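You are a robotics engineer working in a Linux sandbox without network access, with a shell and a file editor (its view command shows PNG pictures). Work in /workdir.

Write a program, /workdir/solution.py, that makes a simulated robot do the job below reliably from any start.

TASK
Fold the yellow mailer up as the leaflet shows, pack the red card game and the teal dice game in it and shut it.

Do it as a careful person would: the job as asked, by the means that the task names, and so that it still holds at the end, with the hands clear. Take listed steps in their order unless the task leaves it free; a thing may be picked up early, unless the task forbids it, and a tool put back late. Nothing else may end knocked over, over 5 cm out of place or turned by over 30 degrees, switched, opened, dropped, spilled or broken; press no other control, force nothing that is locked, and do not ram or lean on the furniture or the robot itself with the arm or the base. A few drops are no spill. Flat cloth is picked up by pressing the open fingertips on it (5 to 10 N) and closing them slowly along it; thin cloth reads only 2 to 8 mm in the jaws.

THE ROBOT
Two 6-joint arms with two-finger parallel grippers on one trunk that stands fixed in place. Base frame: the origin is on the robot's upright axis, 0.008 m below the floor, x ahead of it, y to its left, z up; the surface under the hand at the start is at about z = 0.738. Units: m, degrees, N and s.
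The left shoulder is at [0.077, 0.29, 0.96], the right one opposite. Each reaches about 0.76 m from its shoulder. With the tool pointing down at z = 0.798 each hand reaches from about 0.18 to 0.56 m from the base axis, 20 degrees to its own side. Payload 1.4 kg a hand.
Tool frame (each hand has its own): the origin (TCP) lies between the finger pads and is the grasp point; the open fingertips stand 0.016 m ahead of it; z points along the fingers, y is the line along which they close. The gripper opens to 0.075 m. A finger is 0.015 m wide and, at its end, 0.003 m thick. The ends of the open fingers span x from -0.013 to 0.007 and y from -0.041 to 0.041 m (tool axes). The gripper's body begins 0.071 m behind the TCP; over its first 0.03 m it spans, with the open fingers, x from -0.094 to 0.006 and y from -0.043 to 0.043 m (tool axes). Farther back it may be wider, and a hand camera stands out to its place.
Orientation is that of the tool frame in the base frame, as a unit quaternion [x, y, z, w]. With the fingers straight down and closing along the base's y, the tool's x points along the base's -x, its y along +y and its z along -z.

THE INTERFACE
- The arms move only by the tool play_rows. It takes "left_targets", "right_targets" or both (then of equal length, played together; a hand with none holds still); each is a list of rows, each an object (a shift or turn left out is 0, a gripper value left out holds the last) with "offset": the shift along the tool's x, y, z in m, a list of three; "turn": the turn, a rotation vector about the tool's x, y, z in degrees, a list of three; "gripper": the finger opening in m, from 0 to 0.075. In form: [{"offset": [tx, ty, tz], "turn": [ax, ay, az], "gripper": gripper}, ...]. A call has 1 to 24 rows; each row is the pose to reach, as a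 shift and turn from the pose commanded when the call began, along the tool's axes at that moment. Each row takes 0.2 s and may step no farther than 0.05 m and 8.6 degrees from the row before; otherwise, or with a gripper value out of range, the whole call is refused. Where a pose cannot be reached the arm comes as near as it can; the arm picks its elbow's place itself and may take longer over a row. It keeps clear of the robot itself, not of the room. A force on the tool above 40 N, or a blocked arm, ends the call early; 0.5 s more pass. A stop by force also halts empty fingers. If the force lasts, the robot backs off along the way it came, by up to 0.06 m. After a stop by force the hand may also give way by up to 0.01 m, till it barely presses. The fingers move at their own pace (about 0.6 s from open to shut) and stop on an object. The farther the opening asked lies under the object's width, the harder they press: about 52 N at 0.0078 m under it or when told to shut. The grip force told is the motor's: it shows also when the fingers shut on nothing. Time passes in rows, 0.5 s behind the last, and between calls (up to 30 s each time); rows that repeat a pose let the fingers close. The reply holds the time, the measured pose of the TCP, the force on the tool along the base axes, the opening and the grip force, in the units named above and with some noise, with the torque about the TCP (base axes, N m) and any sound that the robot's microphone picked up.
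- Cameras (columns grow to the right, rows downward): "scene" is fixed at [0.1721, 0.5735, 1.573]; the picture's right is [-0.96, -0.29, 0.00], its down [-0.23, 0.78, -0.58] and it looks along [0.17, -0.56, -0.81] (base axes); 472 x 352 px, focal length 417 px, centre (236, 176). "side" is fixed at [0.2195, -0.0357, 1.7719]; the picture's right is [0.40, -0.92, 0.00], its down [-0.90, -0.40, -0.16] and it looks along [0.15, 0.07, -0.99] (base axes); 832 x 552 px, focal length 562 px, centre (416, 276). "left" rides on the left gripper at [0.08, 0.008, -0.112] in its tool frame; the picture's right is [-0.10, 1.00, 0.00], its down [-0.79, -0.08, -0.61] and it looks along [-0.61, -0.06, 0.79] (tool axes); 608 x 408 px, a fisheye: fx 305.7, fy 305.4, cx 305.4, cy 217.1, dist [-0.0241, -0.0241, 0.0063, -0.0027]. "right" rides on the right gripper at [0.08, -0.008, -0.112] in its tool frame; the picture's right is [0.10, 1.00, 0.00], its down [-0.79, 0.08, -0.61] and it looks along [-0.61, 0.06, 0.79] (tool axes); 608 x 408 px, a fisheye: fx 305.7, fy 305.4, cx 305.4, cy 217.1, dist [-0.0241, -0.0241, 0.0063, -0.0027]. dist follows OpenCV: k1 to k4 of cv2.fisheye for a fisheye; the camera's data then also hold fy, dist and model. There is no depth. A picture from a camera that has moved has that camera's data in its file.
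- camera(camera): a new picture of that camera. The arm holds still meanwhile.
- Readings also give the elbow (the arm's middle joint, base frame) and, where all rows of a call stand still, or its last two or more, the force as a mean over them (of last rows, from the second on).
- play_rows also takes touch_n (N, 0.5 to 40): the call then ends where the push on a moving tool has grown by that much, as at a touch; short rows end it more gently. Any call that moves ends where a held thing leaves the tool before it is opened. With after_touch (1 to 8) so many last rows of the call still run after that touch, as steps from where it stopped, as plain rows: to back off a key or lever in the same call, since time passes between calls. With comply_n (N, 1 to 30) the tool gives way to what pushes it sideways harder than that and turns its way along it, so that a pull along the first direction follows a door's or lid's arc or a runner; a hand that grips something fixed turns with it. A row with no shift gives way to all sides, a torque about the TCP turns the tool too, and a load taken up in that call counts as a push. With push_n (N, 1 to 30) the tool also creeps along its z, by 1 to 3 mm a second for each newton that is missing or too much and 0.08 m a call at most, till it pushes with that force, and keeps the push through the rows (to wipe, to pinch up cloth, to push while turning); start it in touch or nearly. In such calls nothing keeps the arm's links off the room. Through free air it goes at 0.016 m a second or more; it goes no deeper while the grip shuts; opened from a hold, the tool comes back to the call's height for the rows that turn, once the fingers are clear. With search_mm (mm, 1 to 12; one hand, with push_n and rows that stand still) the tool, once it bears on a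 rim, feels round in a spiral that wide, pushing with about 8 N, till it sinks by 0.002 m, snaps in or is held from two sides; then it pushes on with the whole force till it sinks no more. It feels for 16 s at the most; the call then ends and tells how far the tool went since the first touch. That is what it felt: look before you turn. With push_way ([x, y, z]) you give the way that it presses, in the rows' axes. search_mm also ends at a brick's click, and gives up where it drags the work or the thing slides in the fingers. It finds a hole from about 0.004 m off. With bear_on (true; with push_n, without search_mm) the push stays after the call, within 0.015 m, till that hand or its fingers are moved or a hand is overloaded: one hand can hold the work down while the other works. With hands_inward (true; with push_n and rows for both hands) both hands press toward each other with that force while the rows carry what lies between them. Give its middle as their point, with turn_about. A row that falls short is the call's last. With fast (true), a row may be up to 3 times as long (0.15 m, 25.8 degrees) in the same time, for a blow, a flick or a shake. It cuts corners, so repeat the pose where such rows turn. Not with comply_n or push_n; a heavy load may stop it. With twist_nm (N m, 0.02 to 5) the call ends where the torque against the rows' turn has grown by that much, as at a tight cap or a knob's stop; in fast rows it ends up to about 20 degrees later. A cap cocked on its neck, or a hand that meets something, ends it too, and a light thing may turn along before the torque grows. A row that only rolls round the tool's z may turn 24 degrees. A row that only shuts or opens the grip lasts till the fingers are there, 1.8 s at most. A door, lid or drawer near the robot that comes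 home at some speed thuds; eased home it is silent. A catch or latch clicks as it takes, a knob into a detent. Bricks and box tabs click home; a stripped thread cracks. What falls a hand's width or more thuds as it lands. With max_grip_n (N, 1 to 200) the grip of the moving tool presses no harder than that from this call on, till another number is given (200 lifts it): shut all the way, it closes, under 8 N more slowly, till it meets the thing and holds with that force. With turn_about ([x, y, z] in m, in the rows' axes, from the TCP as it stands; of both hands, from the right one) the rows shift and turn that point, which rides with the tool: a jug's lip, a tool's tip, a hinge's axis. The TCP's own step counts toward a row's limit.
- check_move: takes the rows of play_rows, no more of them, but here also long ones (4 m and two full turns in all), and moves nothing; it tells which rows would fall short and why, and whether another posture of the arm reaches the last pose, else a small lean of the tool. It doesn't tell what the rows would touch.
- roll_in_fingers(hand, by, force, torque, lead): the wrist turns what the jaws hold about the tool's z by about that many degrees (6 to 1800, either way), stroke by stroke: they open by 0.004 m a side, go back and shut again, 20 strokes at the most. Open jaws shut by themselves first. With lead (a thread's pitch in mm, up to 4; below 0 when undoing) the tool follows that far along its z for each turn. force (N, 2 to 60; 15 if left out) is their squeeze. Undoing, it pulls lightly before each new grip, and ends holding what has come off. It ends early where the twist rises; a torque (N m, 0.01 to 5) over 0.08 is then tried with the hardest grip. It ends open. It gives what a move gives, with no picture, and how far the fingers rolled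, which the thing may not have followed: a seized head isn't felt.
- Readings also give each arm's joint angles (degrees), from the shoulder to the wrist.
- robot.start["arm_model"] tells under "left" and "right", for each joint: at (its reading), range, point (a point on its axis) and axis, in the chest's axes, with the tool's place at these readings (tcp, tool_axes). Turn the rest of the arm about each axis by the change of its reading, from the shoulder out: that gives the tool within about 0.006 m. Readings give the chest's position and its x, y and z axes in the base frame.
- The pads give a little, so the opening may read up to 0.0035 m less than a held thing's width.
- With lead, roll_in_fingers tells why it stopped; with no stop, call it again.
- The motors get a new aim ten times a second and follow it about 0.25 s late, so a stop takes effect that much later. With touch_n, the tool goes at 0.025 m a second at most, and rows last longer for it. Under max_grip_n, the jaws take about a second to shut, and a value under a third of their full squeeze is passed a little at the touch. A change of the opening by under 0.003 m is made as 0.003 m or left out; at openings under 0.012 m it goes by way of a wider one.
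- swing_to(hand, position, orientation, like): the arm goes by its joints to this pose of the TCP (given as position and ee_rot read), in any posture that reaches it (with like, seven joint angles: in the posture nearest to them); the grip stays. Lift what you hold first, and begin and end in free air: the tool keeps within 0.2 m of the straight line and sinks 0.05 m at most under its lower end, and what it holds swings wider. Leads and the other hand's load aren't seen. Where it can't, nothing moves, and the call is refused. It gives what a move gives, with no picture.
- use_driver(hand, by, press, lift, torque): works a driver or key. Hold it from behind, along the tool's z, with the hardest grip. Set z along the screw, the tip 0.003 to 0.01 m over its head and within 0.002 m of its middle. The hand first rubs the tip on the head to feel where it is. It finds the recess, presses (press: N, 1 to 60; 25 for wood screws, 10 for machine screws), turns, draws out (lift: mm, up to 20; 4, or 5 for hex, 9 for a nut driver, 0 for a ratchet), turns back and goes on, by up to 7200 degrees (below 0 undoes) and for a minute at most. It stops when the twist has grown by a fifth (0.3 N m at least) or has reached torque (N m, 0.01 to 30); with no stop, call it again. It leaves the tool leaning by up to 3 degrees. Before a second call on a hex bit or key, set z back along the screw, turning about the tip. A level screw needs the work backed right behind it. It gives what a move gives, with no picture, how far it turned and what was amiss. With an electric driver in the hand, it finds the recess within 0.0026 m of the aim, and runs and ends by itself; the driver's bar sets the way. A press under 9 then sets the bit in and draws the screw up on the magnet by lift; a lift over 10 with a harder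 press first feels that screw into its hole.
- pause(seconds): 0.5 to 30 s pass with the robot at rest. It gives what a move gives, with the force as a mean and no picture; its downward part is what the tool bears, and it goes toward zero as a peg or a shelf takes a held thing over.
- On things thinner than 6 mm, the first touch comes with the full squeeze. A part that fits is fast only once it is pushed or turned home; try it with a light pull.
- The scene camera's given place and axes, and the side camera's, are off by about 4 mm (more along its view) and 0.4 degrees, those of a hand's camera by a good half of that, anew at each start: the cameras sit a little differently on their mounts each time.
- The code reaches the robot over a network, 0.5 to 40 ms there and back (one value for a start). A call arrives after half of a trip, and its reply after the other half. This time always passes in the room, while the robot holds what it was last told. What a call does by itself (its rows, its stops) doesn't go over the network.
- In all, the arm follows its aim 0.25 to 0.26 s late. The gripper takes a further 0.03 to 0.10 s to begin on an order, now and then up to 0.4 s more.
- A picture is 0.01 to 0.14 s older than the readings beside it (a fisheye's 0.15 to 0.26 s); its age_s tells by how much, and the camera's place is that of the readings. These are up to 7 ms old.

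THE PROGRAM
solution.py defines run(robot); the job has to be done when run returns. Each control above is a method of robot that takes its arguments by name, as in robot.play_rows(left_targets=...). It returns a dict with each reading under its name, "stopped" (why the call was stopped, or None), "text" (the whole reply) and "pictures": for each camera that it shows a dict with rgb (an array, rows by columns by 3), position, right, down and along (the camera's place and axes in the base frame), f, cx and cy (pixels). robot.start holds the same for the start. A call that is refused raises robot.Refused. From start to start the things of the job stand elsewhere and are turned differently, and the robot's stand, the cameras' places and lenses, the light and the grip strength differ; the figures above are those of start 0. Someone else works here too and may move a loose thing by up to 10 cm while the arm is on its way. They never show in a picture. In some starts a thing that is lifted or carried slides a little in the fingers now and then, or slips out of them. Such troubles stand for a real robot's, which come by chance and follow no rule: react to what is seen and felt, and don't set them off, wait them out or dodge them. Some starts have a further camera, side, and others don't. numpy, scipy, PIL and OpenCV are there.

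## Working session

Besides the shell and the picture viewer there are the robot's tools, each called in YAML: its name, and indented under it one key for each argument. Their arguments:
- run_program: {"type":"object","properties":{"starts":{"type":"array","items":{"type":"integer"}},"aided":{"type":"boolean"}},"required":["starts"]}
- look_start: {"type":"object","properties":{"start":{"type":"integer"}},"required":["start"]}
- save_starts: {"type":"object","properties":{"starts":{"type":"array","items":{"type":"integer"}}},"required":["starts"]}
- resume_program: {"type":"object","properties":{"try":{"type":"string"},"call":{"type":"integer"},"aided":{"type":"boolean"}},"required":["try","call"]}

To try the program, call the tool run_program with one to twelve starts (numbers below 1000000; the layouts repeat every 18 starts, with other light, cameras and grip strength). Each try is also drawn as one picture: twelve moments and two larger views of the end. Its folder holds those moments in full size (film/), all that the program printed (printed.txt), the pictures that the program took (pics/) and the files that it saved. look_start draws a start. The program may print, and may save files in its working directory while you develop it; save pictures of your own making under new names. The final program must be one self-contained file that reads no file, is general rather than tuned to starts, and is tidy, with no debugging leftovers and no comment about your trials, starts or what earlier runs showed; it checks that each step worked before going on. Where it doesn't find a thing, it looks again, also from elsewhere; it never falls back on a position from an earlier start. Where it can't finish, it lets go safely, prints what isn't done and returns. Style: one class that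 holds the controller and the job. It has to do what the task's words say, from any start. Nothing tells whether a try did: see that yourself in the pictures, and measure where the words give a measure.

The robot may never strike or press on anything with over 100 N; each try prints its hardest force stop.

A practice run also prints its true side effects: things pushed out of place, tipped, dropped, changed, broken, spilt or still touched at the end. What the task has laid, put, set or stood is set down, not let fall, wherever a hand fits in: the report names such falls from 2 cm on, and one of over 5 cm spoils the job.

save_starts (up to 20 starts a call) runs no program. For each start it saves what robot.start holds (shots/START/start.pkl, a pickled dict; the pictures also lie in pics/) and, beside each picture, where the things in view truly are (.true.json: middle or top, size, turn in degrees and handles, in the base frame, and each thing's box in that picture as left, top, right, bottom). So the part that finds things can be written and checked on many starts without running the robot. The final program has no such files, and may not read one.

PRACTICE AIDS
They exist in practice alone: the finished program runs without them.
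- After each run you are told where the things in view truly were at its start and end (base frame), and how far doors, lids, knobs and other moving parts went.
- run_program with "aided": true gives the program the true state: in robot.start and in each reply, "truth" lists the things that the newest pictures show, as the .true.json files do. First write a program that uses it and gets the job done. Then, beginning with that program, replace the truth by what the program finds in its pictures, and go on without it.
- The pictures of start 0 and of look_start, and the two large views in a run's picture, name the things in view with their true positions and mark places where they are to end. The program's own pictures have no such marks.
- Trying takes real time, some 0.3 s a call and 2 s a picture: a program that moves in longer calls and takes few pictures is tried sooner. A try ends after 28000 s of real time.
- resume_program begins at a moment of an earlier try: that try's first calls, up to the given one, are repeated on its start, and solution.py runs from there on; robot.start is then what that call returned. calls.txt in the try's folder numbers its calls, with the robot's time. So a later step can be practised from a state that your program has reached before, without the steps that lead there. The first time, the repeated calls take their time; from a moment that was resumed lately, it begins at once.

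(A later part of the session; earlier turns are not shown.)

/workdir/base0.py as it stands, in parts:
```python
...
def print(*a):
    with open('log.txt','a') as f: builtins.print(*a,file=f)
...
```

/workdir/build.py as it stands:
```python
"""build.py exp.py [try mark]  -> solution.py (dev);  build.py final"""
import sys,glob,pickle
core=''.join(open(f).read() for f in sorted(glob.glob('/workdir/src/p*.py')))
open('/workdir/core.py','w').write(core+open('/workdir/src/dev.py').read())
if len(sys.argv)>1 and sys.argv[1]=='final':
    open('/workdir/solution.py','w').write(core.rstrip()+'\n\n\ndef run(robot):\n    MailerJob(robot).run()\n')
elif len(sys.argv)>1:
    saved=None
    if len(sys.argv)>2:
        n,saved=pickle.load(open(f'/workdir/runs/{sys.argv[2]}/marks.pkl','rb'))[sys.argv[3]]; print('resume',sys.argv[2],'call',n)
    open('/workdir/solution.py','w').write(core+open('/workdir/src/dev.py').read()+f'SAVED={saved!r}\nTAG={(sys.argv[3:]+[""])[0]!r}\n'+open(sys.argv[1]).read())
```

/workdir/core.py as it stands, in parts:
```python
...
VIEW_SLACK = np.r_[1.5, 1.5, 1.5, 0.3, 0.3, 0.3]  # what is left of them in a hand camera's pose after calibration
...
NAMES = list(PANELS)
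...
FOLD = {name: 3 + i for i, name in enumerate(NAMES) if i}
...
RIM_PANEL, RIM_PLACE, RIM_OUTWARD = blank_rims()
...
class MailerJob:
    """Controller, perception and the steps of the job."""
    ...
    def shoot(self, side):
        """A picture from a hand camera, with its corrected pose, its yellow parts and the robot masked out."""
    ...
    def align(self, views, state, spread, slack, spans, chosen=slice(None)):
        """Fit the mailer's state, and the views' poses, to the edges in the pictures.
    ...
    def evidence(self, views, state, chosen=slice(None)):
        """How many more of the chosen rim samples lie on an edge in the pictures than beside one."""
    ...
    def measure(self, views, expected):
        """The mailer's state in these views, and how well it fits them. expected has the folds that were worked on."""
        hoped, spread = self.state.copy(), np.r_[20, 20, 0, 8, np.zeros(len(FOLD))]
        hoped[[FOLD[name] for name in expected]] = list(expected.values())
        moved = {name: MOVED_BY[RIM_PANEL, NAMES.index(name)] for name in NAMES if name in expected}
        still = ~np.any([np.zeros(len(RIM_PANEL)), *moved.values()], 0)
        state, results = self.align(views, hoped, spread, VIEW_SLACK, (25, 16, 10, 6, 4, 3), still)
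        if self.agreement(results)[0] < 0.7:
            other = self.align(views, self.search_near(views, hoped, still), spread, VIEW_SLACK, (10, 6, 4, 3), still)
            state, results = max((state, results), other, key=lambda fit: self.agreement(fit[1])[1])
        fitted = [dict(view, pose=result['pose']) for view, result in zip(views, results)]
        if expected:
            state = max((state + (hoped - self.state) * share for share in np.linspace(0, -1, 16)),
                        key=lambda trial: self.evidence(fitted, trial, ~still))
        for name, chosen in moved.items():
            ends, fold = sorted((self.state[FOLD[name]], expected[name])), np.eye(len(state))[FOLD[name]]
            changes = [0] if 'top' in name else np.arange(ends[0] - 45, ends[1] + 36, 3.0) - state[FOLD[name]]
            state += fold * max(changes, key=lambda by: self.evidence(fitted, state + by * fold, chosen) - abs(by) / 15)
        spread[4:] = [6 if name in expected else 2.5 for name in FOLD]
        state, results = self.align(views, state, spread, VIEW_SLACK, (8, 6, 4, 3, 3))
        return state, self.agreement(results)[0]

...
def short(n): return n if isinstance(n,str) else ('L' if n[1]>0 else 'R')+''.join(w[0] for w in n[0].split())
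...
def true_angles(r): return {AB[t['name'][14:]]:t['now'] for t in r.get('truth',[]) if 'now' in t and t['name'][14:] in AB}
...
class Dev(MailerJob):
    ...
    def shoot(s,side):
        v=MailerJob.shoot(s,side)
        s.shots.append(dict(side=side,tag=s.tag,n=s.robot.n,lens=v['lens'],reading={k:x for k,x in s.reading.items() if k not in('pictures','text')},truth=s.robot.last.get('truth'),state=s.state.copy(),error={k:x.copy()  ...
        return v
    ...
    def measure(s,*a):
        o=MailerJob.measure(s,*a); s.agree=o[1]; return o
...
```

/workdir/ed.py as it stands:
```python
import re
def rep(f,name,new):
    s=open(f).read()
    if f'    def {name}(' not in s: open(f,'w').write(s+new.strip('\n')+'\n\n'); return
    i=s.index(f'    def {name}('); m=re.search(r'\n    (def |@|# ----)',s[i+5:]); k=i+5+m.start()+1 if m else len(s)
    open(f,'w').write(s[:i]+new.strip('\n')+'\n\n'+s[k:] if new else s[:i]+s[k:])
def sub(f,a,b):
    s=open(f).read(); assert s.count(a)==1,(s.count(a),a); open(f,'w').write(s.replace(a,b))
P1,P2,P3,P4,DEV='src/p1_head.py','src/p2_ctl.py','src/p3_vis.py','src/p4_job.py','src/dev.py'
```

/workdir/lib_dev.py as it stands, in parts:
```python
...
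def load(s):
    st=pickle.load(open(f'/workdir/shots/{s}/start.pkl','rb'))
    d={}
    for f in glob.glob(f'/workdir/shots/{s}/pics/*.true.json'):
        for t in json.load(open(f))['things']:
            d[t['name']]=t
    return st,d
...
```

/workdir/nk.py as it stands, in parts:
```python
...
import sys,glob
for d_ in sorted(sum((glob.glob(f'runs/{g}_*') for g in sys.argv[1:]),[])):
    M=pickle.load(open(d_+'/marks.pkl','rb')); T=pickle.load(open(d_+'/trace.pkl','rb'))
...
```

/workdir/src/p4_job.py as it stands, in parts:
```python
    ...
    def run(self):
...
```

```bash
cd /workdir && cat > ov.py <<'E'
"""ov.py run:call[:t] ... : crops of the views of the look ending at that call, with the model overlay (t = true angles)"""
from core import *
import sys
class R:
    Refused=Exception
def job_for(sh):
    r=R(); r.start=sh['reading']; j=MailerJob(r); j.state=sh['state'].copy(); j.error=sh['error']; return j
def view_of(sh):
    j=job_for(sh); j.robot.camera=lambda camera:{'pictures':{camera:sh['lens']}}; return j.shoot(sh['side'])
def looks(run):
    S=pickle.load(open(f'runs/{run}/shots.pkl','rb')); G=[]
    for s in S:
        if 'expected' not in s: continue
        if G and s['n']-G[-1][-1]['n']<=5 and np.all(s['state']==G[-1][-1]['state']): G[-1].append(s)
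        else: G.append([s])
    return G
if __name__=='__main__':
    rows=[]
    for a in sys.argv[1:]:
        run,n,*t=a.split(':'); g=[g for g in looks(run) if g[-1]['n']==int(n)][0]; V=[view_of(s) for s in g]; j=job_for(g[0]); st,ag=j.measure(V,g[0]['expected'] or {}); ims=[]
        print({short(k):round(st[FOLD[k]]) for k in g[0]['expected'] or {}},round(ag,2))
        if t:
            for s in g:
                for k,x in true_angles(s).items(): st[FOLD[k]]=x
        _,res=j.align(V,st,np.zeros(20),VIEW_SLACK,(6,4,3))
        for v,r in list(zip(V,res))[:2]:
            im=cv2.resize(v['lens']['rgb'][:,:,::-1],None,fx=2,fy=2); P=r['rims']['pixel']
            for p,f,o in zip(P,r['rims']['found'],r['rims']['outline']): cv2.circle(im,tuple(np.round(2*p+.5).astype(int)),1,((0,160,0) if o else (255,0,0)) if f else (0,0,255),-1)
            c=np.clip(2*(P.min(0)+P.max(0))/2,[300,220],[916,596]).astype(int); ims.append(im[c[1]-220:c[1]+220,c[0]-300:c[0]+300])
        rows.append(np.hstack(ims))
    cv2.imwrite('v/m.png',np.vstack(rows))
E
python ov.py 076_start6:173 076_start6:301
```

```text
{'front': 93, 'Lfe': -2, 'Rfe': -37} 0.91
{'Lfe': 81, 'front': 93} 0.87
```

View /workdir/v/m.png

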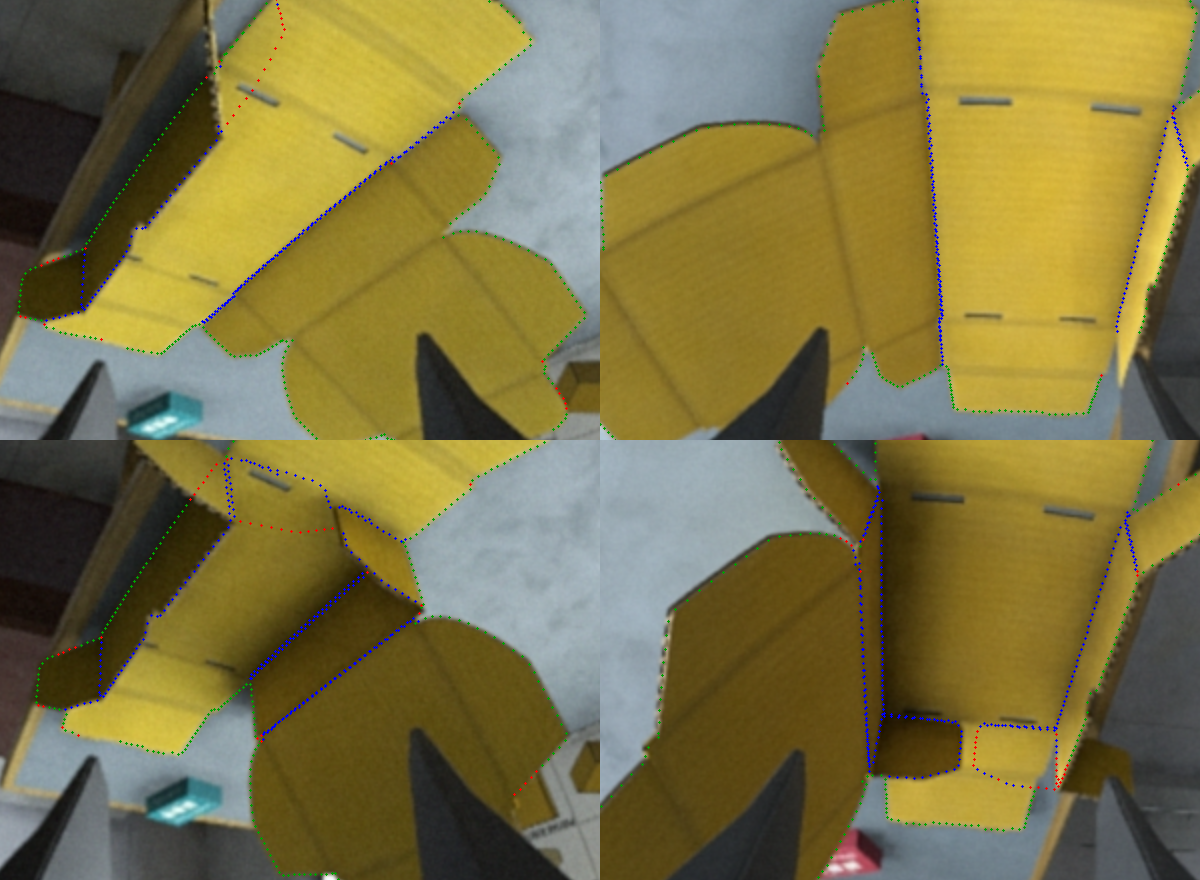

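```bash
cd /workdir && python - <<'E'
from ed import *
sub(P3,"np.arange(ends[0] - 45, ends[1] + 36, 3.0)","np.arange(ends[0] - (90 if 'ear' in name[0] else 45), ends[1] + 36, 3.0)")
E
python build.py; cat > t13.py <<'E'
"""regression of measure on saved looks: t13.py runs..."""
import os; os.environ['OMP_NUM_THREADS']=os.environ['OPENBLAS_NUM_THREADS']='1'
from ov import *
import glob, multiprocessing as mp
def work(run):
    out=[]
    for g in looks(run):
        exp=g[0]['expected']
        if not exp or not g[0]['truth']: continue
        A={}
        for s in g: A.update(true_angles(s))
        V=[view_of(s) for s in g]; j=job_for(g[0]); st,ag=j.measure(V,exp)[:2]
        _,res=j.align(V,st,np.zeros(20),VIEW_SLACK,(6,4,3)); F=[dict(v,pose=r['pose']) for v,r in zip(V,res)]
        for i,k in enumerate(exp):
            out.append((run[:3]+'_'+run[9:],g[-1]['n'],short(next(iter(exp))).lstrip('LR')+str(next(iter(exp.values()))),short(k),st[FOLD[k]],A.get(k,np.nan),j.evidence(F,st,RIM_PANEL==NAMES.index(k)),len(V)))
    return out
if __name__=='__main__':
    R_=sorted(os.path.basename(d) for g in sys.argv[1:] for d in glob.glob(f'runs/{g}_*'))
    O=sum(mp.Pool(2).map(work,R_,1),[]); pickle.dump(O,open('t13.pkl','wb'))
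    import collections; D=collections.defaultdict(list)
    for o in O: D[o[2],o[3].lstrip('LR')].append(o)
    for k,v in D.items():
        ok=[o for o in v if not abs(o[4]-o[5])>8]; e=np.array([o[4]-o[5] for o in ok]+[np.nan]); ev=sorted(round(o[6]) for o in ok)
        print(*k,len(v),'err %.0f..%.0f'%(np.nanmin(e),np.nanmax(e)) if np.isfinite(e).any() else '','ev',ev[:3],ev[-1:],*['%s:%d %.0f/%.0f ev%.0f;'%(o[0],o[1],o[4],o[5],o[6]) for o in v if o not in ok][:7])
E
time python t13.py 074 075 076 2>&1 | grep -v Warn
```

```text
w17 w 17 err -2..-0 ev [19, 19, 19] [28]
back33 back 18 err -1..0 ev [0, 2, 19] [25]
back33 lid 18 err -0..1 ev [0, 0, 0] [15]
back33 w 18 err -1..1 ev [17, 17, 19] [41]
front17 front 19 err -2..0 ev [31, 32, 32] [57]
front88 front 20 err -1..0 ev [22, 23, 47] [55]
front88 fe 40 err -2..1 ev [1, 3, 4] [23] 074_1:182 -2/-17 ev2; 074_4:158 -1/-12 ev7; 075_9:165 -2/-12 ev5; 076_5:223 -2/-21 ev1; 076_6:173 -2/-37 ev2;
back86 back 14 err -1..-0 ev [27, 27, 34] [54]
back86 lid 14 err 0..1 ev [1, 2, 2] [21]
back86 be 28 err -2..-1 ev [8, 13, 13] [22]
back86 w 14 err -1..1 ev [8, 11, 16] [28]
i18 i 28 err -1..7 ev [8, 10, 10] [27]
be87 be 26 err -0..2 ev [18, 19, 20] [28]
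be87 back 26 err -1..0 ev [25, 25, 26] [52]
be87 lid 26 err -0..2 ev [1, 2, 4] [23]
fe87 fe 26 err -3..2 ev [15, 18, 19] [23]
fe87 front 26 err -1..-0 ev [45, 46, 47] [59]
o90 o 30 err -2..1 ev [17, 19, 19] [38]
o90 t 30 err -8..5 ev [9, 9, 11] [32] 075_10:332 51/32 ev36; 075_10:392 45/54 ev25; 075_14:361 73/82 ev15; 075_3:412 74/82 ev8; 075_6:345 51/41 ev38; 075_6:380 49/17 ev47; 075_6:424 50/28 ev50;
o90 i 30 err 1..1 ev [32, 66] [66] 074_1:362 53/98 ev28; 074_1:455 55/98 ev34; 074_4:339 46/99 ev29; 074_4:429 62/97 ev30; 075_10:332 3/25 ev54; 075_10:392 30/21 ev89; 075_14:361 54/97 ev35;
w88 w 20 err -3..2 ev [8, 8, 9] [37]
w88 lid 20 err 0..2 ev [7, 7, 7] [16]
w88 tuck 20 err -5..2 ev [2, 2, 3] [9]
tuck62 tuck 10 err -0..1 ev [3, 4, 6] [13]
tuck62 lid 10 err 0..1 ev [11, 12, 12] [18]
lid90 lid 10 err -5..2 ev [66, 68, 69] [75]
lid90 tuck 10  ev [0, 1, 5] [23]
real	0m57.317s
user	1m46.227s
sys	0m0.521s
```

```bash
cd /workdir && wc -l src/*.py && cat src/p1_head.py
```

```text
  105 src/dev.py
  341 src/p1_head.py
  244 src/p2_ctl.py
  338 src/p3_vis.py
  509 src/p4_job.py
 1537 total
"""Fold a roll-end mailer from its flat blank, pack two games into it and shut it.

Lengths are in mm and angles in degrees. The mailer's frame sits on the table under the middle of
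its floor: u runs toward the lid, v to the left, w up. A waypoint of a hand is written for the left
hand and mirrored for the right one, so that positive v always means the hand's own side.
"""
import contextlib
import re

import cv2
import numpy as np
from scipy.ndimage import map_coordinates
from scipy.optimize import least_squares
from scipy.spatial.transform import Rotation

X, Y, Z = np.eye(3)
LEFT, RIGHT = 1, -1
HAND = {LEFT: 'left', RIGHT: 'right'}
DOWN = np.diag([-1.0, 1.0, -1.0])
FINGERTIP = 16.0
OPEN = 75.0
JOINT_RANGE = np.array([[-148, -88, 2, -88, 2, -118], [173, 118, 175, 88, 178, 118]], float)
JOINT_LAG = np.array([0.25, 0.82, 0.47, 0.44, 0.53, 0.43])
JOINT_STIFFNESS = np.array([72, 72, 72, 10, 12, 12.0])  # N m per radian
FLEX = 0.09  # how much the links bend, unseen, for each degree that a joint gives way
TABLE_GUESS = 730.0

# Errors of an arm: six joint offsets, shift of its base, sag of shoulder and wrist, seat of its camera.
ARM_ERROR = np.r_[np.zeros(9), 1.2, 8.5, np.zeros(6)]
ARM_SPREAD = np.r_[1.5, 1.5, 1.5, 3, 3, 3, 12, 6, 6, 1.0, 3.0, 3, 3, 3, 0.3, 0.3, 0.3]
VIEW_SLACK = np.r_[1.5, 1.5, 1.5, 0.3, 0.3, 0.3]  # what is left of them in a hand camera's pose after calibration

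GAMES = {'red': (88.0, 52.0, 22.0), 'teal': (80.0, 50.0, 24.0)}
CUBE = np.array([(x, y, z) for x in (-0.5, 0.5) for y in (-0.5, 0.5) for z in (-0.5, 0.5)])
CARD = 3.0
HALF_DEPTH, HALF_WIDTH, HEIGHT = 64.0, 93.5, 60.5
EAR_HINGE, EAR_TIP, SIDE_TIP, WING_HINGE, LID_LENGTH = 90.0, 148.5, 215.0, 82.0, 125.5
LATCHED = {'outer': 90, 'top': 82, 'inner': 98, 'front ear': 90, 'back ear': 90}
# A point and the axis of each crease of the lid, when that stands upright on the finished tray.
LID_CREASE = np.array([HALF_DEPTH, 0, HEIGHT]), -Y
WING_CREASE = np.array([HALF_DEPTH, WING_HINGE, 0]), Z
TUCK_CREASE = np.array([HALF_DEPTH, 0, HEIGHT + LID_LENGTH]), -Y


def both_sides(half):
    return half + [(u, -v) for u, v in reversed(half)]


def blank_panels():
    """Each panel of the flat blank: its parent, a point of its crease, the way it extends, its outline."""
    panels = {
        'floor': (None, (0, 0), (1, 0), both_sides([(-64, 93.5), (64, 93.5)])),
        'front': ('floor', (-64, 0), (-1, 0), both_sides([(-64, 90), (-123, 90), (-123, 10), (-114, 4)])),
        'back': ('floor', (64, 0), (1, 0), both_sides([(64, 90), (123.5, 90)])),
        'lid': ('back', (123.5, 0), (1, 0), both_sides([(123.5, 82), (249, 82)])),
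        'tuck': ('lid', (249, 0), (1, 0), both_sides([(249, 78), (281, 78), (295, 72), (301, 58)])),
    }
    ear = [(67, 90), (67, 144), (71, 148.5), (106, 148.5), (119, 123), (121, 90)]
    tab = [(62, 159), (59.5, 215), (46, 215), (45, 218), (23, 218), (22, 215)]
    wing = [(126, 82), (128, 92), (133, 101), (142, 110), (156, 120), (178, 131.5), (225, 131.5), (241.5, 82)]
    for side in HAND:
        for name, parent, crease, outline in (
                ('outer', 'floor', 93.5, [(-66, 93.5), (66, 93.5), (66, 152.5), (-66, 152.5)]),
                ('top', ('outer', side), 152.5, [(-62, 152.5), (62, 152.5), (62, 159), (-62, 159)]),
                ('inner', ('top', side), 159, tab + [(-u, v) for u, v in reversed(tab)]),
                ('front ear', 'front', 90, [(-u, v) for u, v in ear]),
                ('back ear', 'back', 90, ear),
                ('wing', 'lid', 82, wing)):
            panels[name, side] = (parent, (0, side * crease), (0, side), [(u, side * v) for u, v in outline])
    return panels


PANELS = blank_panels()
NAMES = list(PANELS)
# The mailer's state is x, y, table height, yaw and then the fold angle of each panel; FOLD indexes these.
FOLD = {name: 3 + i for i, name in enumerate(NAMES) if i}


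def blank_chart():
    """Which panel lies at each half millimetre of the flat blank (-1 for none)."""
    chart = np.full((1280, 1280), -1, np.int32)
    for i, (_, _, _, outline) in enumerate(PANELS.values()):
        cv2.fillPoly(chart, [np.round(np.array(outline)[:, ::-1] * 2 + 640).astype(np.int32)], i)
    return chart


def blank_rims(spacing=5.0):
    """Samples along the rims of all panels: panel number, place and outward direction in the flat blank."""
    samples = []
    for i, (_, _, _, outline) in enumerate(PANELS.values()):
        corners = np.c_[outline, np.full(len(outline), CARD / 2)]
        following = np.roll(corners, -1, 0)
        winding = np.sign(np.cross(corners, following)[:, 2].sum())
        for a, b in zip(corners, following):
            count = int(np.linalg.norm(b - a) / spacing)
            outward = winding * np.cross(unit(b - a), Z)
            samples += [(i, a + (b - a) * (k + 0.5) / count, outward) for k in range(count)]
    return [np.array(column) for column in zip(*samples)]


def hangs_on(name, crease):
    return name == crease or (name is not None and hangs_on(PANELS[name][0], crease))


def unit(vector):
    return vector / (np.linalg.norm(vector, axis=-1, keepdims=True) + 1e-12)


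def turn(axis, angle=1.0):
    return cv2.Rodrigues(np.radians(angle) * np.asarray(axis, float))[0]


def pose(axes=np.eye(3), origin=(0, 0, 0)):
    matrix = np.eye(4)
    matrix[:3, :3], matrix[:3, 3] = axes, origin
    return matrix


def carry(matrix, points):
    return np.asarray(points, float) @ matrix[:3, :3].T + matrix[:3, 3]


def nudged(matrix, change):
    """The pose shifted by change[:3] and turned about its own origin by change[3:], along the base axes."""
    return pose(turn(change[3:]) @ matrix[:3, :3], matrix[:3, 3] + change[:3])


def difference(a, b):
    return np.r_[a[:3, 3] - b[:3, 3], Rotation.from_matrix(a[:3, :3] @ b[:3, :3].T).as_rotvec(degrees=True)]


def polar(radius, angle):
    return radius * np.cos(np.radians(angle)), radius * np.sin(np.radians(angle))


CHART = blank_chart()
RIM_PANEL, RIM_PLACE, RIM_OUTWARD = blank_rims()
MOVED_BY = np.array([[hangs_on(name, crease) for crease in NAMES] for name in NAMES])


def mailer_frame(state):
    return pose(turn(Z, state[3]), state[:3])


def panel_poses(state):
    """The pose that takes each panel from the flat blank to the base frame, and its crease's point and axis."""
    poses, pivots, axes = [mailer_frame(state)], [state[:3]], [Z]
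    for name in NAMES[1:]:
        parent, point, way, _ = PANELS[name]
        above, pivot, axis = poses[NAMES.index(parent)], np.r_[point, CARD / 2], np.r_[way[1], -way[0], 0]
        bend = turn(axis, state[FOLD[name]])
        poses.append(above @ pose(bend, pivot - bend @ pivot))
        pivots.append(carry(above, pivot))
        axes.append(above[:3, :3] @ axis)
    return np.array(poses), np.array(pivots), np.array(axes)


def first_hit(poses, eye, rays):
    """For each ray from the eye, the nearest panel that it meets (-1 for none) and how far away."""
    start = np.einsum('pji,pj->pi', poses[:, :3, :3], eye - poses[:, :3, 3])[:, None]
    way = rays @ poses[:, :3, :3]
    reach = (CARD / 2 - start[..., 2]) / (way[..., 2] + 1e-12)
    cell = np.clip((start[..., :2] + reach[..., None] * way[..., :2]) * 2 + 640.5, 0, 1279).astype(int)
    met = (CHART[cell[..., 0], cell[..., 1]] == np.arange(len(poses))[:, None]) & (reach > 0)
    reach = np.where(met, reach, 1e6)
    return np.where(met.any(0), reach.argmin(0), -1), reach.min(0)


def arm_chain(side, joints):
    """The tool's pose at these joint angles, and the places of shoulder, elbow and both wrist joints."""
    axes = turn(Z, -side * joints[0])
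    places = [np.array([60.0, 300.0 * side, 960.0]) + axes @ [20, 0, 0]]
    for angle, link in ((joints[1], [0, 0, 264]), (joints[2] - 90, [245, 0, 60]), (joints[3], [74, 0, 0])):
        axes = axes @ turn(Y, angle)
        places.append(places[-1] + axes @ link)
    axes = axes @ turn(Z, side * (joints[4] - 90)) @ turn(X, -side * joints[5]) @ turn(Y, 90)
    return pose(axes, places[-1] + axes @ [44, 0, 166.4]), places


def arm_joints(side, tool):
    """The joint angles that put the tool at this pose, whatever their ranges."""
    axes = tool[:3, :3]
    wrist = carry(tool, [-44, 0, -166.4]) - [60, 300 * side, 960]
    heading = np.degrees(np.arctan2(wrist[1], wrist[0]))
    plane = turn(Z, heading)
    along = plane.T @ axes[:, 2]
    yaw, pitch = np.degrees([np.arcsin(np.clip(along[1], -1, 1)), np.arctan2(-along[2], along[0])])
    hand = plane @ turn(Y, pitch)
    rest = (hand @ turn(Z, yaw)).T @ axes @ turn(Y, -90)
    out, _, up = plane.T @ (wrist - hand @ [74, 0, 0]) - [20, 0, 0]
    upper, fore, span = 264.0, np.hypot(245, 60), np.hypot(out, up)
    lift = np.arccos(np.clip((upper ** 2 + span ** 2 - fore ** 2) / (2 * upper * span), -1, 1))
    bend = np.arccos(np.clip((upper ** 2 + fore ** 2 - span ** 2) / (2 * upper * fore), -1, 1))
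    shoulder = 90 - np.degrees(np.arctan2(up, out) + lift)
    elbow = 180 - np.degrees(bend - np.arctan2(60, 245))
    roll = np.degrees(np.arctan2(rest[2, 1], rest[1, 1]))
    return np.array([-side * heading, shoulder, elbow, pitch - shoulder - elbow + 90, 90 + side * yaw, -side * roll])


def joint_errors(joints, error):
    """How far each joint truly stands beyond its reading: an offset, and sag under the hand's weight."""
    upper, fore, hand = np.radians(np.cumsum(joints[1:4]) - [0, 90, 90])
    overhang = (0.074 + 0.03 * np.sin(np.radians(joints[4]))) * np.cos(hand)
    stretch = 0.264 * np.sin(upper) + 0.25 * np.cos(fore) + overhang
    return error[:6] + [0, error[9] * (stretch - 0.35), 0, error[10] * (overhang - 0.05), 0, 0]


def true_tool(side, joints, error):
    return pose(origin=error[6:9]) @ arm_chain(side, joints + joint_errors(joints, error))[0]


def joints_for(side, tool, error):
    """The readings at which the tool truly has this pose."""
    true = arm_joints(side, pose(origin=-error[6:9]) @ tool)
    return true - joint_errors(true - error[:6], error)


def joints_in_range(side, tool, error, tip):
    """Joint readings for this pose of the tool; where it is out of reach, only the point tip keeps its place."""
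    low, high = JOINT_RANGE[0] + [2, 2, 28, 4, 3, 2], JOINT_RANGE[1] - [2, 2, 2, 4, 2, 2]
    joints = joints_for(side, tool, error)
    for _ in range(6 * np.any((joints < low) | (joints > high))):
        joints = np.clip(joints, low, high)
        moves = levers(side, joints, tip) * ((joints > low) & (joints < high))[:, None]
        missing = (carry(tool, tip) - carry(true_tool(side, joints, error), tip)) / 1000
        joints += np.degrees(moves @ np.linalg.solve(moves.T @ moves + 0.03 ** 2 * np.eye(3), missing))
    return np.clip(joints, low, high)


def levers(side, joints, tip):
    """How far a point of the tool moves (m) for a radian of each joint."""
    tips = [carry(arm_chain(side, joints + step)[0], tip) for step in np.eye(7, 6) * 0.01]
    return np.degrees(np.array(tips[:6]) - tips[6]) / 10


def hand_parts(side, gap):
    """The corners of the convex parts of a hand in its tool frame: fingers, rail, motor and camera."""
    def block(xs, ys, zs):
        return np.array([(x, y, z) for x in xs for y in ys for z in zs], float)

    levels = ((16, -5, 3), (-6, -27, 6.5), (-45, -92, 20), (-58, -92, 22))
    parts = [np.vstack([block((6, back), (jaw * gap / 2, jaw * (gap / 2 + thick)), [z]) for z, back, thick in pair])
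             for jaw in (1, -1) for pair in zip(levels, levels[1:])]
    return parts + [block((-94, 6), (-43, 43), (-58, -80)), block((-72, -16), (-28, 28), (-80, -195)),
                    block((64, 98), (side * 7 - 17, side * 7 + 17), (-104, -136))]


def project(view, points):
    """The pixels (column, row) at which a camera sees these points of the base frame."""
    lens = view['lens']
    x, y, z = np.moveaxis((points - view['pose'][:3, 3]) @ view['pose'][:3, :3], -1, 0)
    if lens.get('model') == 'fisheye':
        radius = np.hypot(x, y) + 1e-9
        angle = np.minimum(np.arctan2(radius, z), 1.5)
        scale = angle * np.polyval(np.r_[np.asarray(lens['dist'])[::-1], 1], angle ** 2) / radius
    else:
        scale = 1 / np.maximum(z, 1.0)
    return np.stack([lens['cx'] + lens['f'] * scale * x, lens['cy'] + lens.get('fy', lens['f']) * scale * y], -1)


def sample(image, pixels, outside=0.0):
    return map_coordinates(image, [pixels[..., 1], pixels[..., 0]], order=1, cval=outside)


def ramp(value, low, high):
    return np.clip((value - low) / (high - low), 0, 1)


def blend(value, table):
    """Interpolate between the rows of a table that is keyed by value."""
    return np.array([np.interp(value, list(table), column) for column in zip(*table.values())])


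def at(u, v, w, tilt=0.0, pitch=0.0, yaw=0.0, gap=0.0, finger=0.0, force=(0, 0, 0)):
    """A waypoint: where a fingertip is in the mailer's frame, how the hand is held and what it pushes with (N).

    tilt leans the hand out to its own side, pitch leans it back toward the robot, and yaw swings its
    camera from the robot's side outward. finger picks the pad that is meant: +1 the outer one (the far
    one at yaw 90), -1 the other one, 0 the middle between them.
    """
    return np.array([u, v, w, tilt, pitch, yaw, gap, finger, *force], float)


def pushing(u=0.0, v=0.0, w=0.0):
    return at(0, 0, 0, force=(u, v, w))


def unloaded(point):
    return np.r_[point[:8], 0, 0, 0]


def fingertip(side, gap, finger):
    return [0, side * finger * gap / 2, FINGERTIP]


def tool_at(side, frame, point):
    u, v, w, tilt, pitch, yaw, gap, finger = point[:8]
    axes = turn(X, -side * tilt) @ turn(Y, -pitch) @ turn(Z, -side * yaw) @ DOWN
    return frame @ pose(axes, [u, side * v, w] - axes @ fingertip(side, gap, finger))


def standing(point):
    """The waypoint raised so that its height is that of the fingertips' lowest corner."""
    corners = carry(tool_at(LEFT, np.eye(4), point), np.vstack(hand_parts(LEFT, point[6])[:6]))
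    return point + at(0, 0, point[2] - corners[:, 2].min())


def waypoint_of(side, frame, tool, gap, finger=0.0, force=(0, 0, 0)):
    local = np.linalg.inv(frame) @ tool
    u, v, w = carry(local, fingertip(side, gap, finger))
    tilt, pitch, yaw = Rotation.from_matrix(local[:3, :3] @ DOWN).as_euler('XYZ', degrees=True)
    return at(u, side * v, w, -side * tilt, -pitch, -side * yaw, gap, finger, force)


def turned(point, pivot, axis, angle, share=1.0):
    """A waypoint and its force carried round an axis; the hand turns along by this share of the angle."""
    bend = turn(axis, angle)
    axes = turn(axis, share * angle) @ tool_at(LEFT, np.eye(4), point)[:3, :3]
    held = waypoint_of(LEFT, np.eye(4), pose(axes), 0)[3:6]
    return np.r_[pivot + bend @ (point[:3] - pivot), held, point[6:8], bend @ point[8:]]


def swung(point, crease, angle, share=0.0):
    """A waypoint carried round a crease of the flat blank."""
    _, place, way, _ = PANELS[crease if crease in PANELS else (crease, LEFT)]
    return turned(point, np.r_[place, CARD / 2], [way[1], -way[0], 0], angle, share)


def withdrawn(point, distance, gap=None):
    """The waypoint drawn back along the fingers, without its force."""
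    back = unloaded(point) - at(*distance * tool_at(LEFT, np.eye(4), point)[:3, 2])
    return back if gap is None else np.r_[back[:6], gap, back[7:]]


def viewpoint(eye, subject):
    """The waypoint that puts a hand's camera at eye, with the subject just above the open fingers."""
    u, v, w = np.subtract(subject, eye)
    axes = turn(Z, np.degrees(np.arctan2(v, u))) @ turn(Y, 22 - np.degrees(np.arctan2(np.hypot(u, v), -w))) @ DOWN
    return waypoint_of(LEFT, np.eye(4), pose(axes, eye - axes @ [80, 7, -112]), OPEN)
```

```bash
cd /workdir && cat src/p2_ctl.py
```

```text
class MailerJob:
    """Controller, perception and the steps of the job."""

    def __init__(self, robot):
        self.robot = robot
        self.reading = robot.start
        self.error = {side: ARM_ERROR.copy() for side in HAND}
        self.lag = {side: np.array([-JOINT_LAG, JOINT_LAG]) for side in HAND}
        self.heading = {side: np.zeros(6) for side in HAND}
        self.command = {side: self.read_tool(side) for side in HAND}
        self.aim = {side: self.read_joints(side) for side in HAND}
        self.gap = {side: OPEN for side in HAND}
        self.gripping = set()
        self.astray = False
        self.clicks = 0
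        self.games = {}
        self.packed = set()
        self.ahead = None
        self.pin = None
        self.force = {side: np.zeros(3) for side in HAND}
        self.strain = {side: np.zeros(6) for side in HAND}
        self.state = np.r_[0, 0, TABLE_GUESS, np.zeros(len(NAMES))]

    # ---- Readings and motion

    @property
    def frame(self):
        return mailer_frame(self.state)

    @property
    def near(self):
        return LEFT if self.state[1] > 0 else RIGHT

    def angle(self, name, side=None):
        return self.state[FOLD[(name, side) if side else name]]

    def read_tool(self, side):
        axes = Rotation.from_quat(self.reading[HAND[side] + '_ee_rot']).as_matrix()
        return pose(axes, 1000 * np.asarray(self.reading[HAND[side] + '_position']))

    def read_joints(self, side):
        return arm_joints(side, self.read_tool(side))

    def read_gap(self, side):
        return 1000 * self.reading[HAND[side] + '_width']

    def give(self, side):
        """How far each joint is held back from its command by more than its own friction."""
        return arm_joints(side, self.command[side]) - self.read_joints(side) - self.friction(side)

    def friction(self, side):
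        share = (self.heading[side] + 1) / 2
        return (1 - share) * self.lag[side][0] + share * self.lag[side][1]

    def tool(self, side):
        return true_tool(side, self.read_joints(side) - FLEX * self.give(side), self.error[side])

    def where(self, side, finger=0.0):
        """The waypoint at which a hand truly is."""
        return waypoint_of(side, self.frame, self.tool(side), self.read_gap(side), finger)

    def target(self, side, finger=0.0):
        """The waypoint to which a hand was last sent."""
        tool = true_tool(side, self.aim[side], self.error[side])
        return waypoint_of(side, self.frame, tool, self.gap[side], finger, self.force[side])

    def swing(self, side, point=None):
        """Go to a waypoint in free air, or stay, by an absolute command, after which the commanded pose is known."""
        tool = self.read_tool(side)
        if point is not None:
            self.aim[side] = joints_for(side, tool_at(side, self.frame, point), self.error[side])
            tool = arm_chain(side, self.aim[side])[0]
        self.reading = self.robot.swing_to(hand=HAND[side], position=(tool[:3, 3] / 1000).tolist(),
                                           orientation=Rotation.from_matrix(tool[:3, :3]).as_quat().tolist(),
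                                           like=list(self.reading[HAND[side] + '_joint angles']))
        self.command[side] = tool

    def go(self, paths, step=25.0, **options):
        """Lead the hands through their waypoints together, by at most step mm a row."""
        count = max(map(len, paths.values()))
        paths = {side: np.array([self.target(side, path[0][7]), *path, *[path[-1]] * (count - len(path))])
                 for side, path in paths.items()}
        rows = {side: [] for side in paths}
        for leg in np.diff(list(paths.values()), axis=1).swapaxes(0, 1):
            length = np.linalg.norm(leg[:, :3], axis=1) + np.abs(leg[:, 6]) / 2 + 2 * np.linalg.norm(leg[:, 8:], axis=1)
            count = int(max(length.max() / step, np.linalg.norm(leg[:, 3:6], axis=1).max() / 6)) + 1
            for change, (side, path) in zip(leg, paths.items()):
                start = rows[side][-1] if rows[side] else path[0]
                rows[side] += [start + change * (k + 1) / count for k in range(count)]
        return self.play({side: [self.lead(side, row) for row in rows[side]] for side in rows}, **options)

    def lead(self, side, point):
        """The command for a waypoint: each soft joint is sent on by what the push and its friction hold it back."""
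        tip = fingertip(side, *point[6:8])
        joints = joints_in_range(side, tool_at(side, self.frame, point), self.error[side], tip)
        force = self.frame[:3, :3] @ (point[8:] * [1, side, 1])
        strain = (1 + FLEX) * np.degrees(levers(side, joints, tip) @ force / JOINT_STIFFNESS)
        change = joints + strain - self.aim[side] - self.strain[side]
        self.heading[side] = np.clip(self.heading[side] + change / 0.12, -1, 1)
        self.aim[side], self.strain[side], self.gap[side], self.force[side] = joints, strain, point[6], point[8:]
        joints = joints + strain + self.friction(side)
        return arm_chain(side, np.clip(joints, JOINT_RANGE[0] + 1, JOINT_RANGE[1] - 1))[0], point[6]

    def play(self, plan, stops=0, **options):
        """Send lists of (pose, gap) to the arms. After a stop by a jolt or by card leaving the jaws, go on slowly."""
        rows, longest = {side: [(self.command[side], None)] for side in plan}, 14 if stops else 48
        for entries in zip(*plan.values()):
            steps = [difference(tool, rows[side][-1][0]) for side, (tool, _) in zip(plan, entries)]
            count = int(max(max(np.linalg.norm(s[:3]) / longest, np.linalg.norm(s[3:]) / 8.4) for s in steps)) + 1
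            for side, step, (_, gap) in zip(plan, steps, entries):
                start = rows[side][-1][0]
                rows[side] += [(nudged(start, step * (k + 1) / count), gap) for k in range(count)]
        total = max(map(len, rows.values()))
        for first in range(1, total, 24):
            targets = {}
            for side in plan:
                back = np.linalg.inv(self.command[side])
                steps = [(difference(back @ tool, np.eye(4)), gap) for tool, gap in rows[side][first:first + 24]]
                targets[HAND[side] + '_targets'] = [
                    {'offset': (s[:3] / 1000).tolist(), 'turn': s[3:].tolist(),
                     'gripper': 0.0 if side in self.gripping else float(np.clip(gap, 0, OPEN)) / 1000}
                    for s, gap in steps]
                self.command[side] = rows[side][first + len(steps) - 1][0]
            self.reading = self.robot.play_rows(**targets, **options)
            self.clicks += str(self.reading.get('heard')).count('click')
            stopped = self.reading['stopped']
            if stopped:
                row = first + int(re.search(r'row (\d+)', stopped + ' row 1')[1]) - 1
                left = {side: [(self.command[side], self.gap[side])] * (total - row) for side in HAND}
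                left.update({side: rows[side][row:] for side in plan})
                for side in HAND:
                    self.command[side] = self.read_tool(side)
                    with contextlib.suppress(self.robot.Refused):
                        self.swing(side)
                if stops < 6:
                    return self.play(left, stops + (1 if 'left the tool' in stopped else 3), **options)
            short = [float(metres) for metres in re.findall(r'short by ([\d.]+) m', self.reading['text'])]
            self.astray |= 'out of reach' in self.reading['text']
            if stopped or max(short, default=0) > 0.008:
                raise RuntimeError('a move ended early')

    def wait(self, seconds):
        self.reading = self.robot.pause(seconds=seconds)

    def grip(self, force, *sides):
        """Shut the fingers with this force, and keep them pressing until let_go."""
        self.gripping |= set(sides)
        self.play({side: [(self.command[side], 0.0)] * 4 for side in sides}, max_grip_n=force)
        self.gap.update({side: self.read_gap(side) for side in sides})

    def jaws(self, gap, *sides):
        """Move only the fingers."""
        self.gripping -= set(sides)
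        self.gap.update(dict.fromkeys(sides, gap))
        self.play({side: [(self.command[side], gap)] * 3 for side in sides}, max_grip_n=200)

    def learn_lag(self, side, trust):
        """After a move through free air, note by how much each joint has stayed behind its command."""
        behind = np.clip(arm_joints(side, self.command[side]) - self.read_joints(side), -2.5, 2.5)
        for way, lag in zip((-1, 1), self.lag[side]):
            lag += trust * (behind - lag) * (way * self.heading[side] > 0.9)

    def settle(self, *sides, within=1.2):
        """In free air, creep up on the last waypoint until the fingertips are there."""
        for _ in range(3):
            plan = {}
            for side in sides:
                if np.linalg.norm((self.where(side) - self.target(side))[:3]) > within:
                    self.learn_lag(side, 0.8)
                    missing = self.aim[side] - self.read_joints(side)
                    self.heading[side] = np.where(np.abs(missing) > 0.08, np.sign(missing), self.heading[side])
                    plan[side] = [self.lead(side, self.target(side))]
            if not plan:
                break
            self.play(plan)

    def bend(self, side, path, first, last, back=None, stride=12.0, dwell=0.0):
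        """Push a panel along path(angle), a stride at a time, harder while the finger lags; then ease it back.

        Gives False if the finger stalls or comes off the path.
        """
        angles = np.linspace(first, last, 150)
        points = np.array([path(angle) for angle in angles])
        along = np.r_[0, np.cumsum(np.linalg.norm(np.diff(points[:, :3], axis=0), axis=1))]
        ways, push, done, stalls = unit(np.gradient(points[:, :3], axis=0)), 0.0, 0.0, 0
        while done < along[-1] - 2 and stalls < 6:
            goal = np.abs(along - done - stride).argmin()
            self.go({side: [points[goal] + pushing(*push * ways[goal])]}, step=7)
            offsets = self.where(side, points[goal, 7])[:3] - points[:, :3]
            nearest = np.linalg.norm(offsets, axis=1).argmin()
            reached = along[nearest] + offsets[nearest] @ ways[nearest]
            if np.linalg.norm(np.cross(offsets[nearest], ways[nearest])) > 18:
                break
            push = np.clip(push + 0.1 * (along[goal] - reached) + 0.3 * stalls, -4, 5)
            done, stalls = max(done, reached), (stalls + 1) * (reached < done + 1)
        if dwell:
            self.wait(dwell)
        if back is not None:
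            retreat = np.linspace(angles[nearest], min(back, (first + angles[nearest]) / 2), 7)
            self.go({side: [unloaded(path(angle)) for angle in retreat]}, step=15)
        return done > along[-1] - 6

    def steer(self, side, path):
        """Keep a fingertip on its waypoints against a load that isn't known well. Gives False if it strays."""
        extra = np.zeros(3)
        for point in path:
            self.go({side: [point + pushing(*extra)]}, step=8)
            missing = (point - self.where(side, point[7]))[:3]
            extra = np.clip(extra + 0.11 * missing, -4, 4)
            if np.linalg.norm(missing) > 20:
                return False
        return True

    def land(self, points):
        """Lower fingertips gently onto their waypoints, and only then press."""
        self.go({side: [unloaded(point) + at(0, 0, 35)] for side, point in points.items()})
        self.go({side: [unloaded(point) + at(0, 0, 7)] for side, point in points.items()}, step=9)
        self.settle(*points, within=2.5)
        self.go({side: [unloaded(point), point] for side, point in points.items()}, step=8)

    def rise(self, *sides, height=40.0, out=0.0):
        """Stop pushing and lift the fingertips, first by as much outward if they lie against a wall."""
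        here = {side: unloaded(self.target(side)) for side in sides}
        self.go({side: [point, point + at(0, out, out / 3), point + at(0, out, height)] for side, point in here.items()}, step=15)

    def hover(self, points, height=90.0):
        self.go({side: [np.r_[point[:2], height, unloaded(point)[3:]]] for side, point in points.items()})

    def back_off(self):
        """After a step has gone wrong: stop pushing, let go, draw the fingers out and fix the commanded poses anew."""
        for side in sorted(HAND, key=lambda one: -self.force[one][2]):
            here = self.where(side)
            out = withdrawn(here, 70 * (here[2] < 230), min(here[6] + 20 * (side in self.gripping or 1 < here[6] < 15), OPEN))
            for move in (lambda: self.go({side: [here]}), lambda: self.jaws(out[6], side),
                         lambda: self.go({side: [out]}, step=12), lambda: self.swing(side, self.target(side))):
                with contextlib.suppress(RuntimeError, self.robot.Refused):
                    move()

    def attempt(self, action, *arguments):
        try:
            action(*arguments)
        except (RuntimeError, self.robot.Refused):
            self.back_off()
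```

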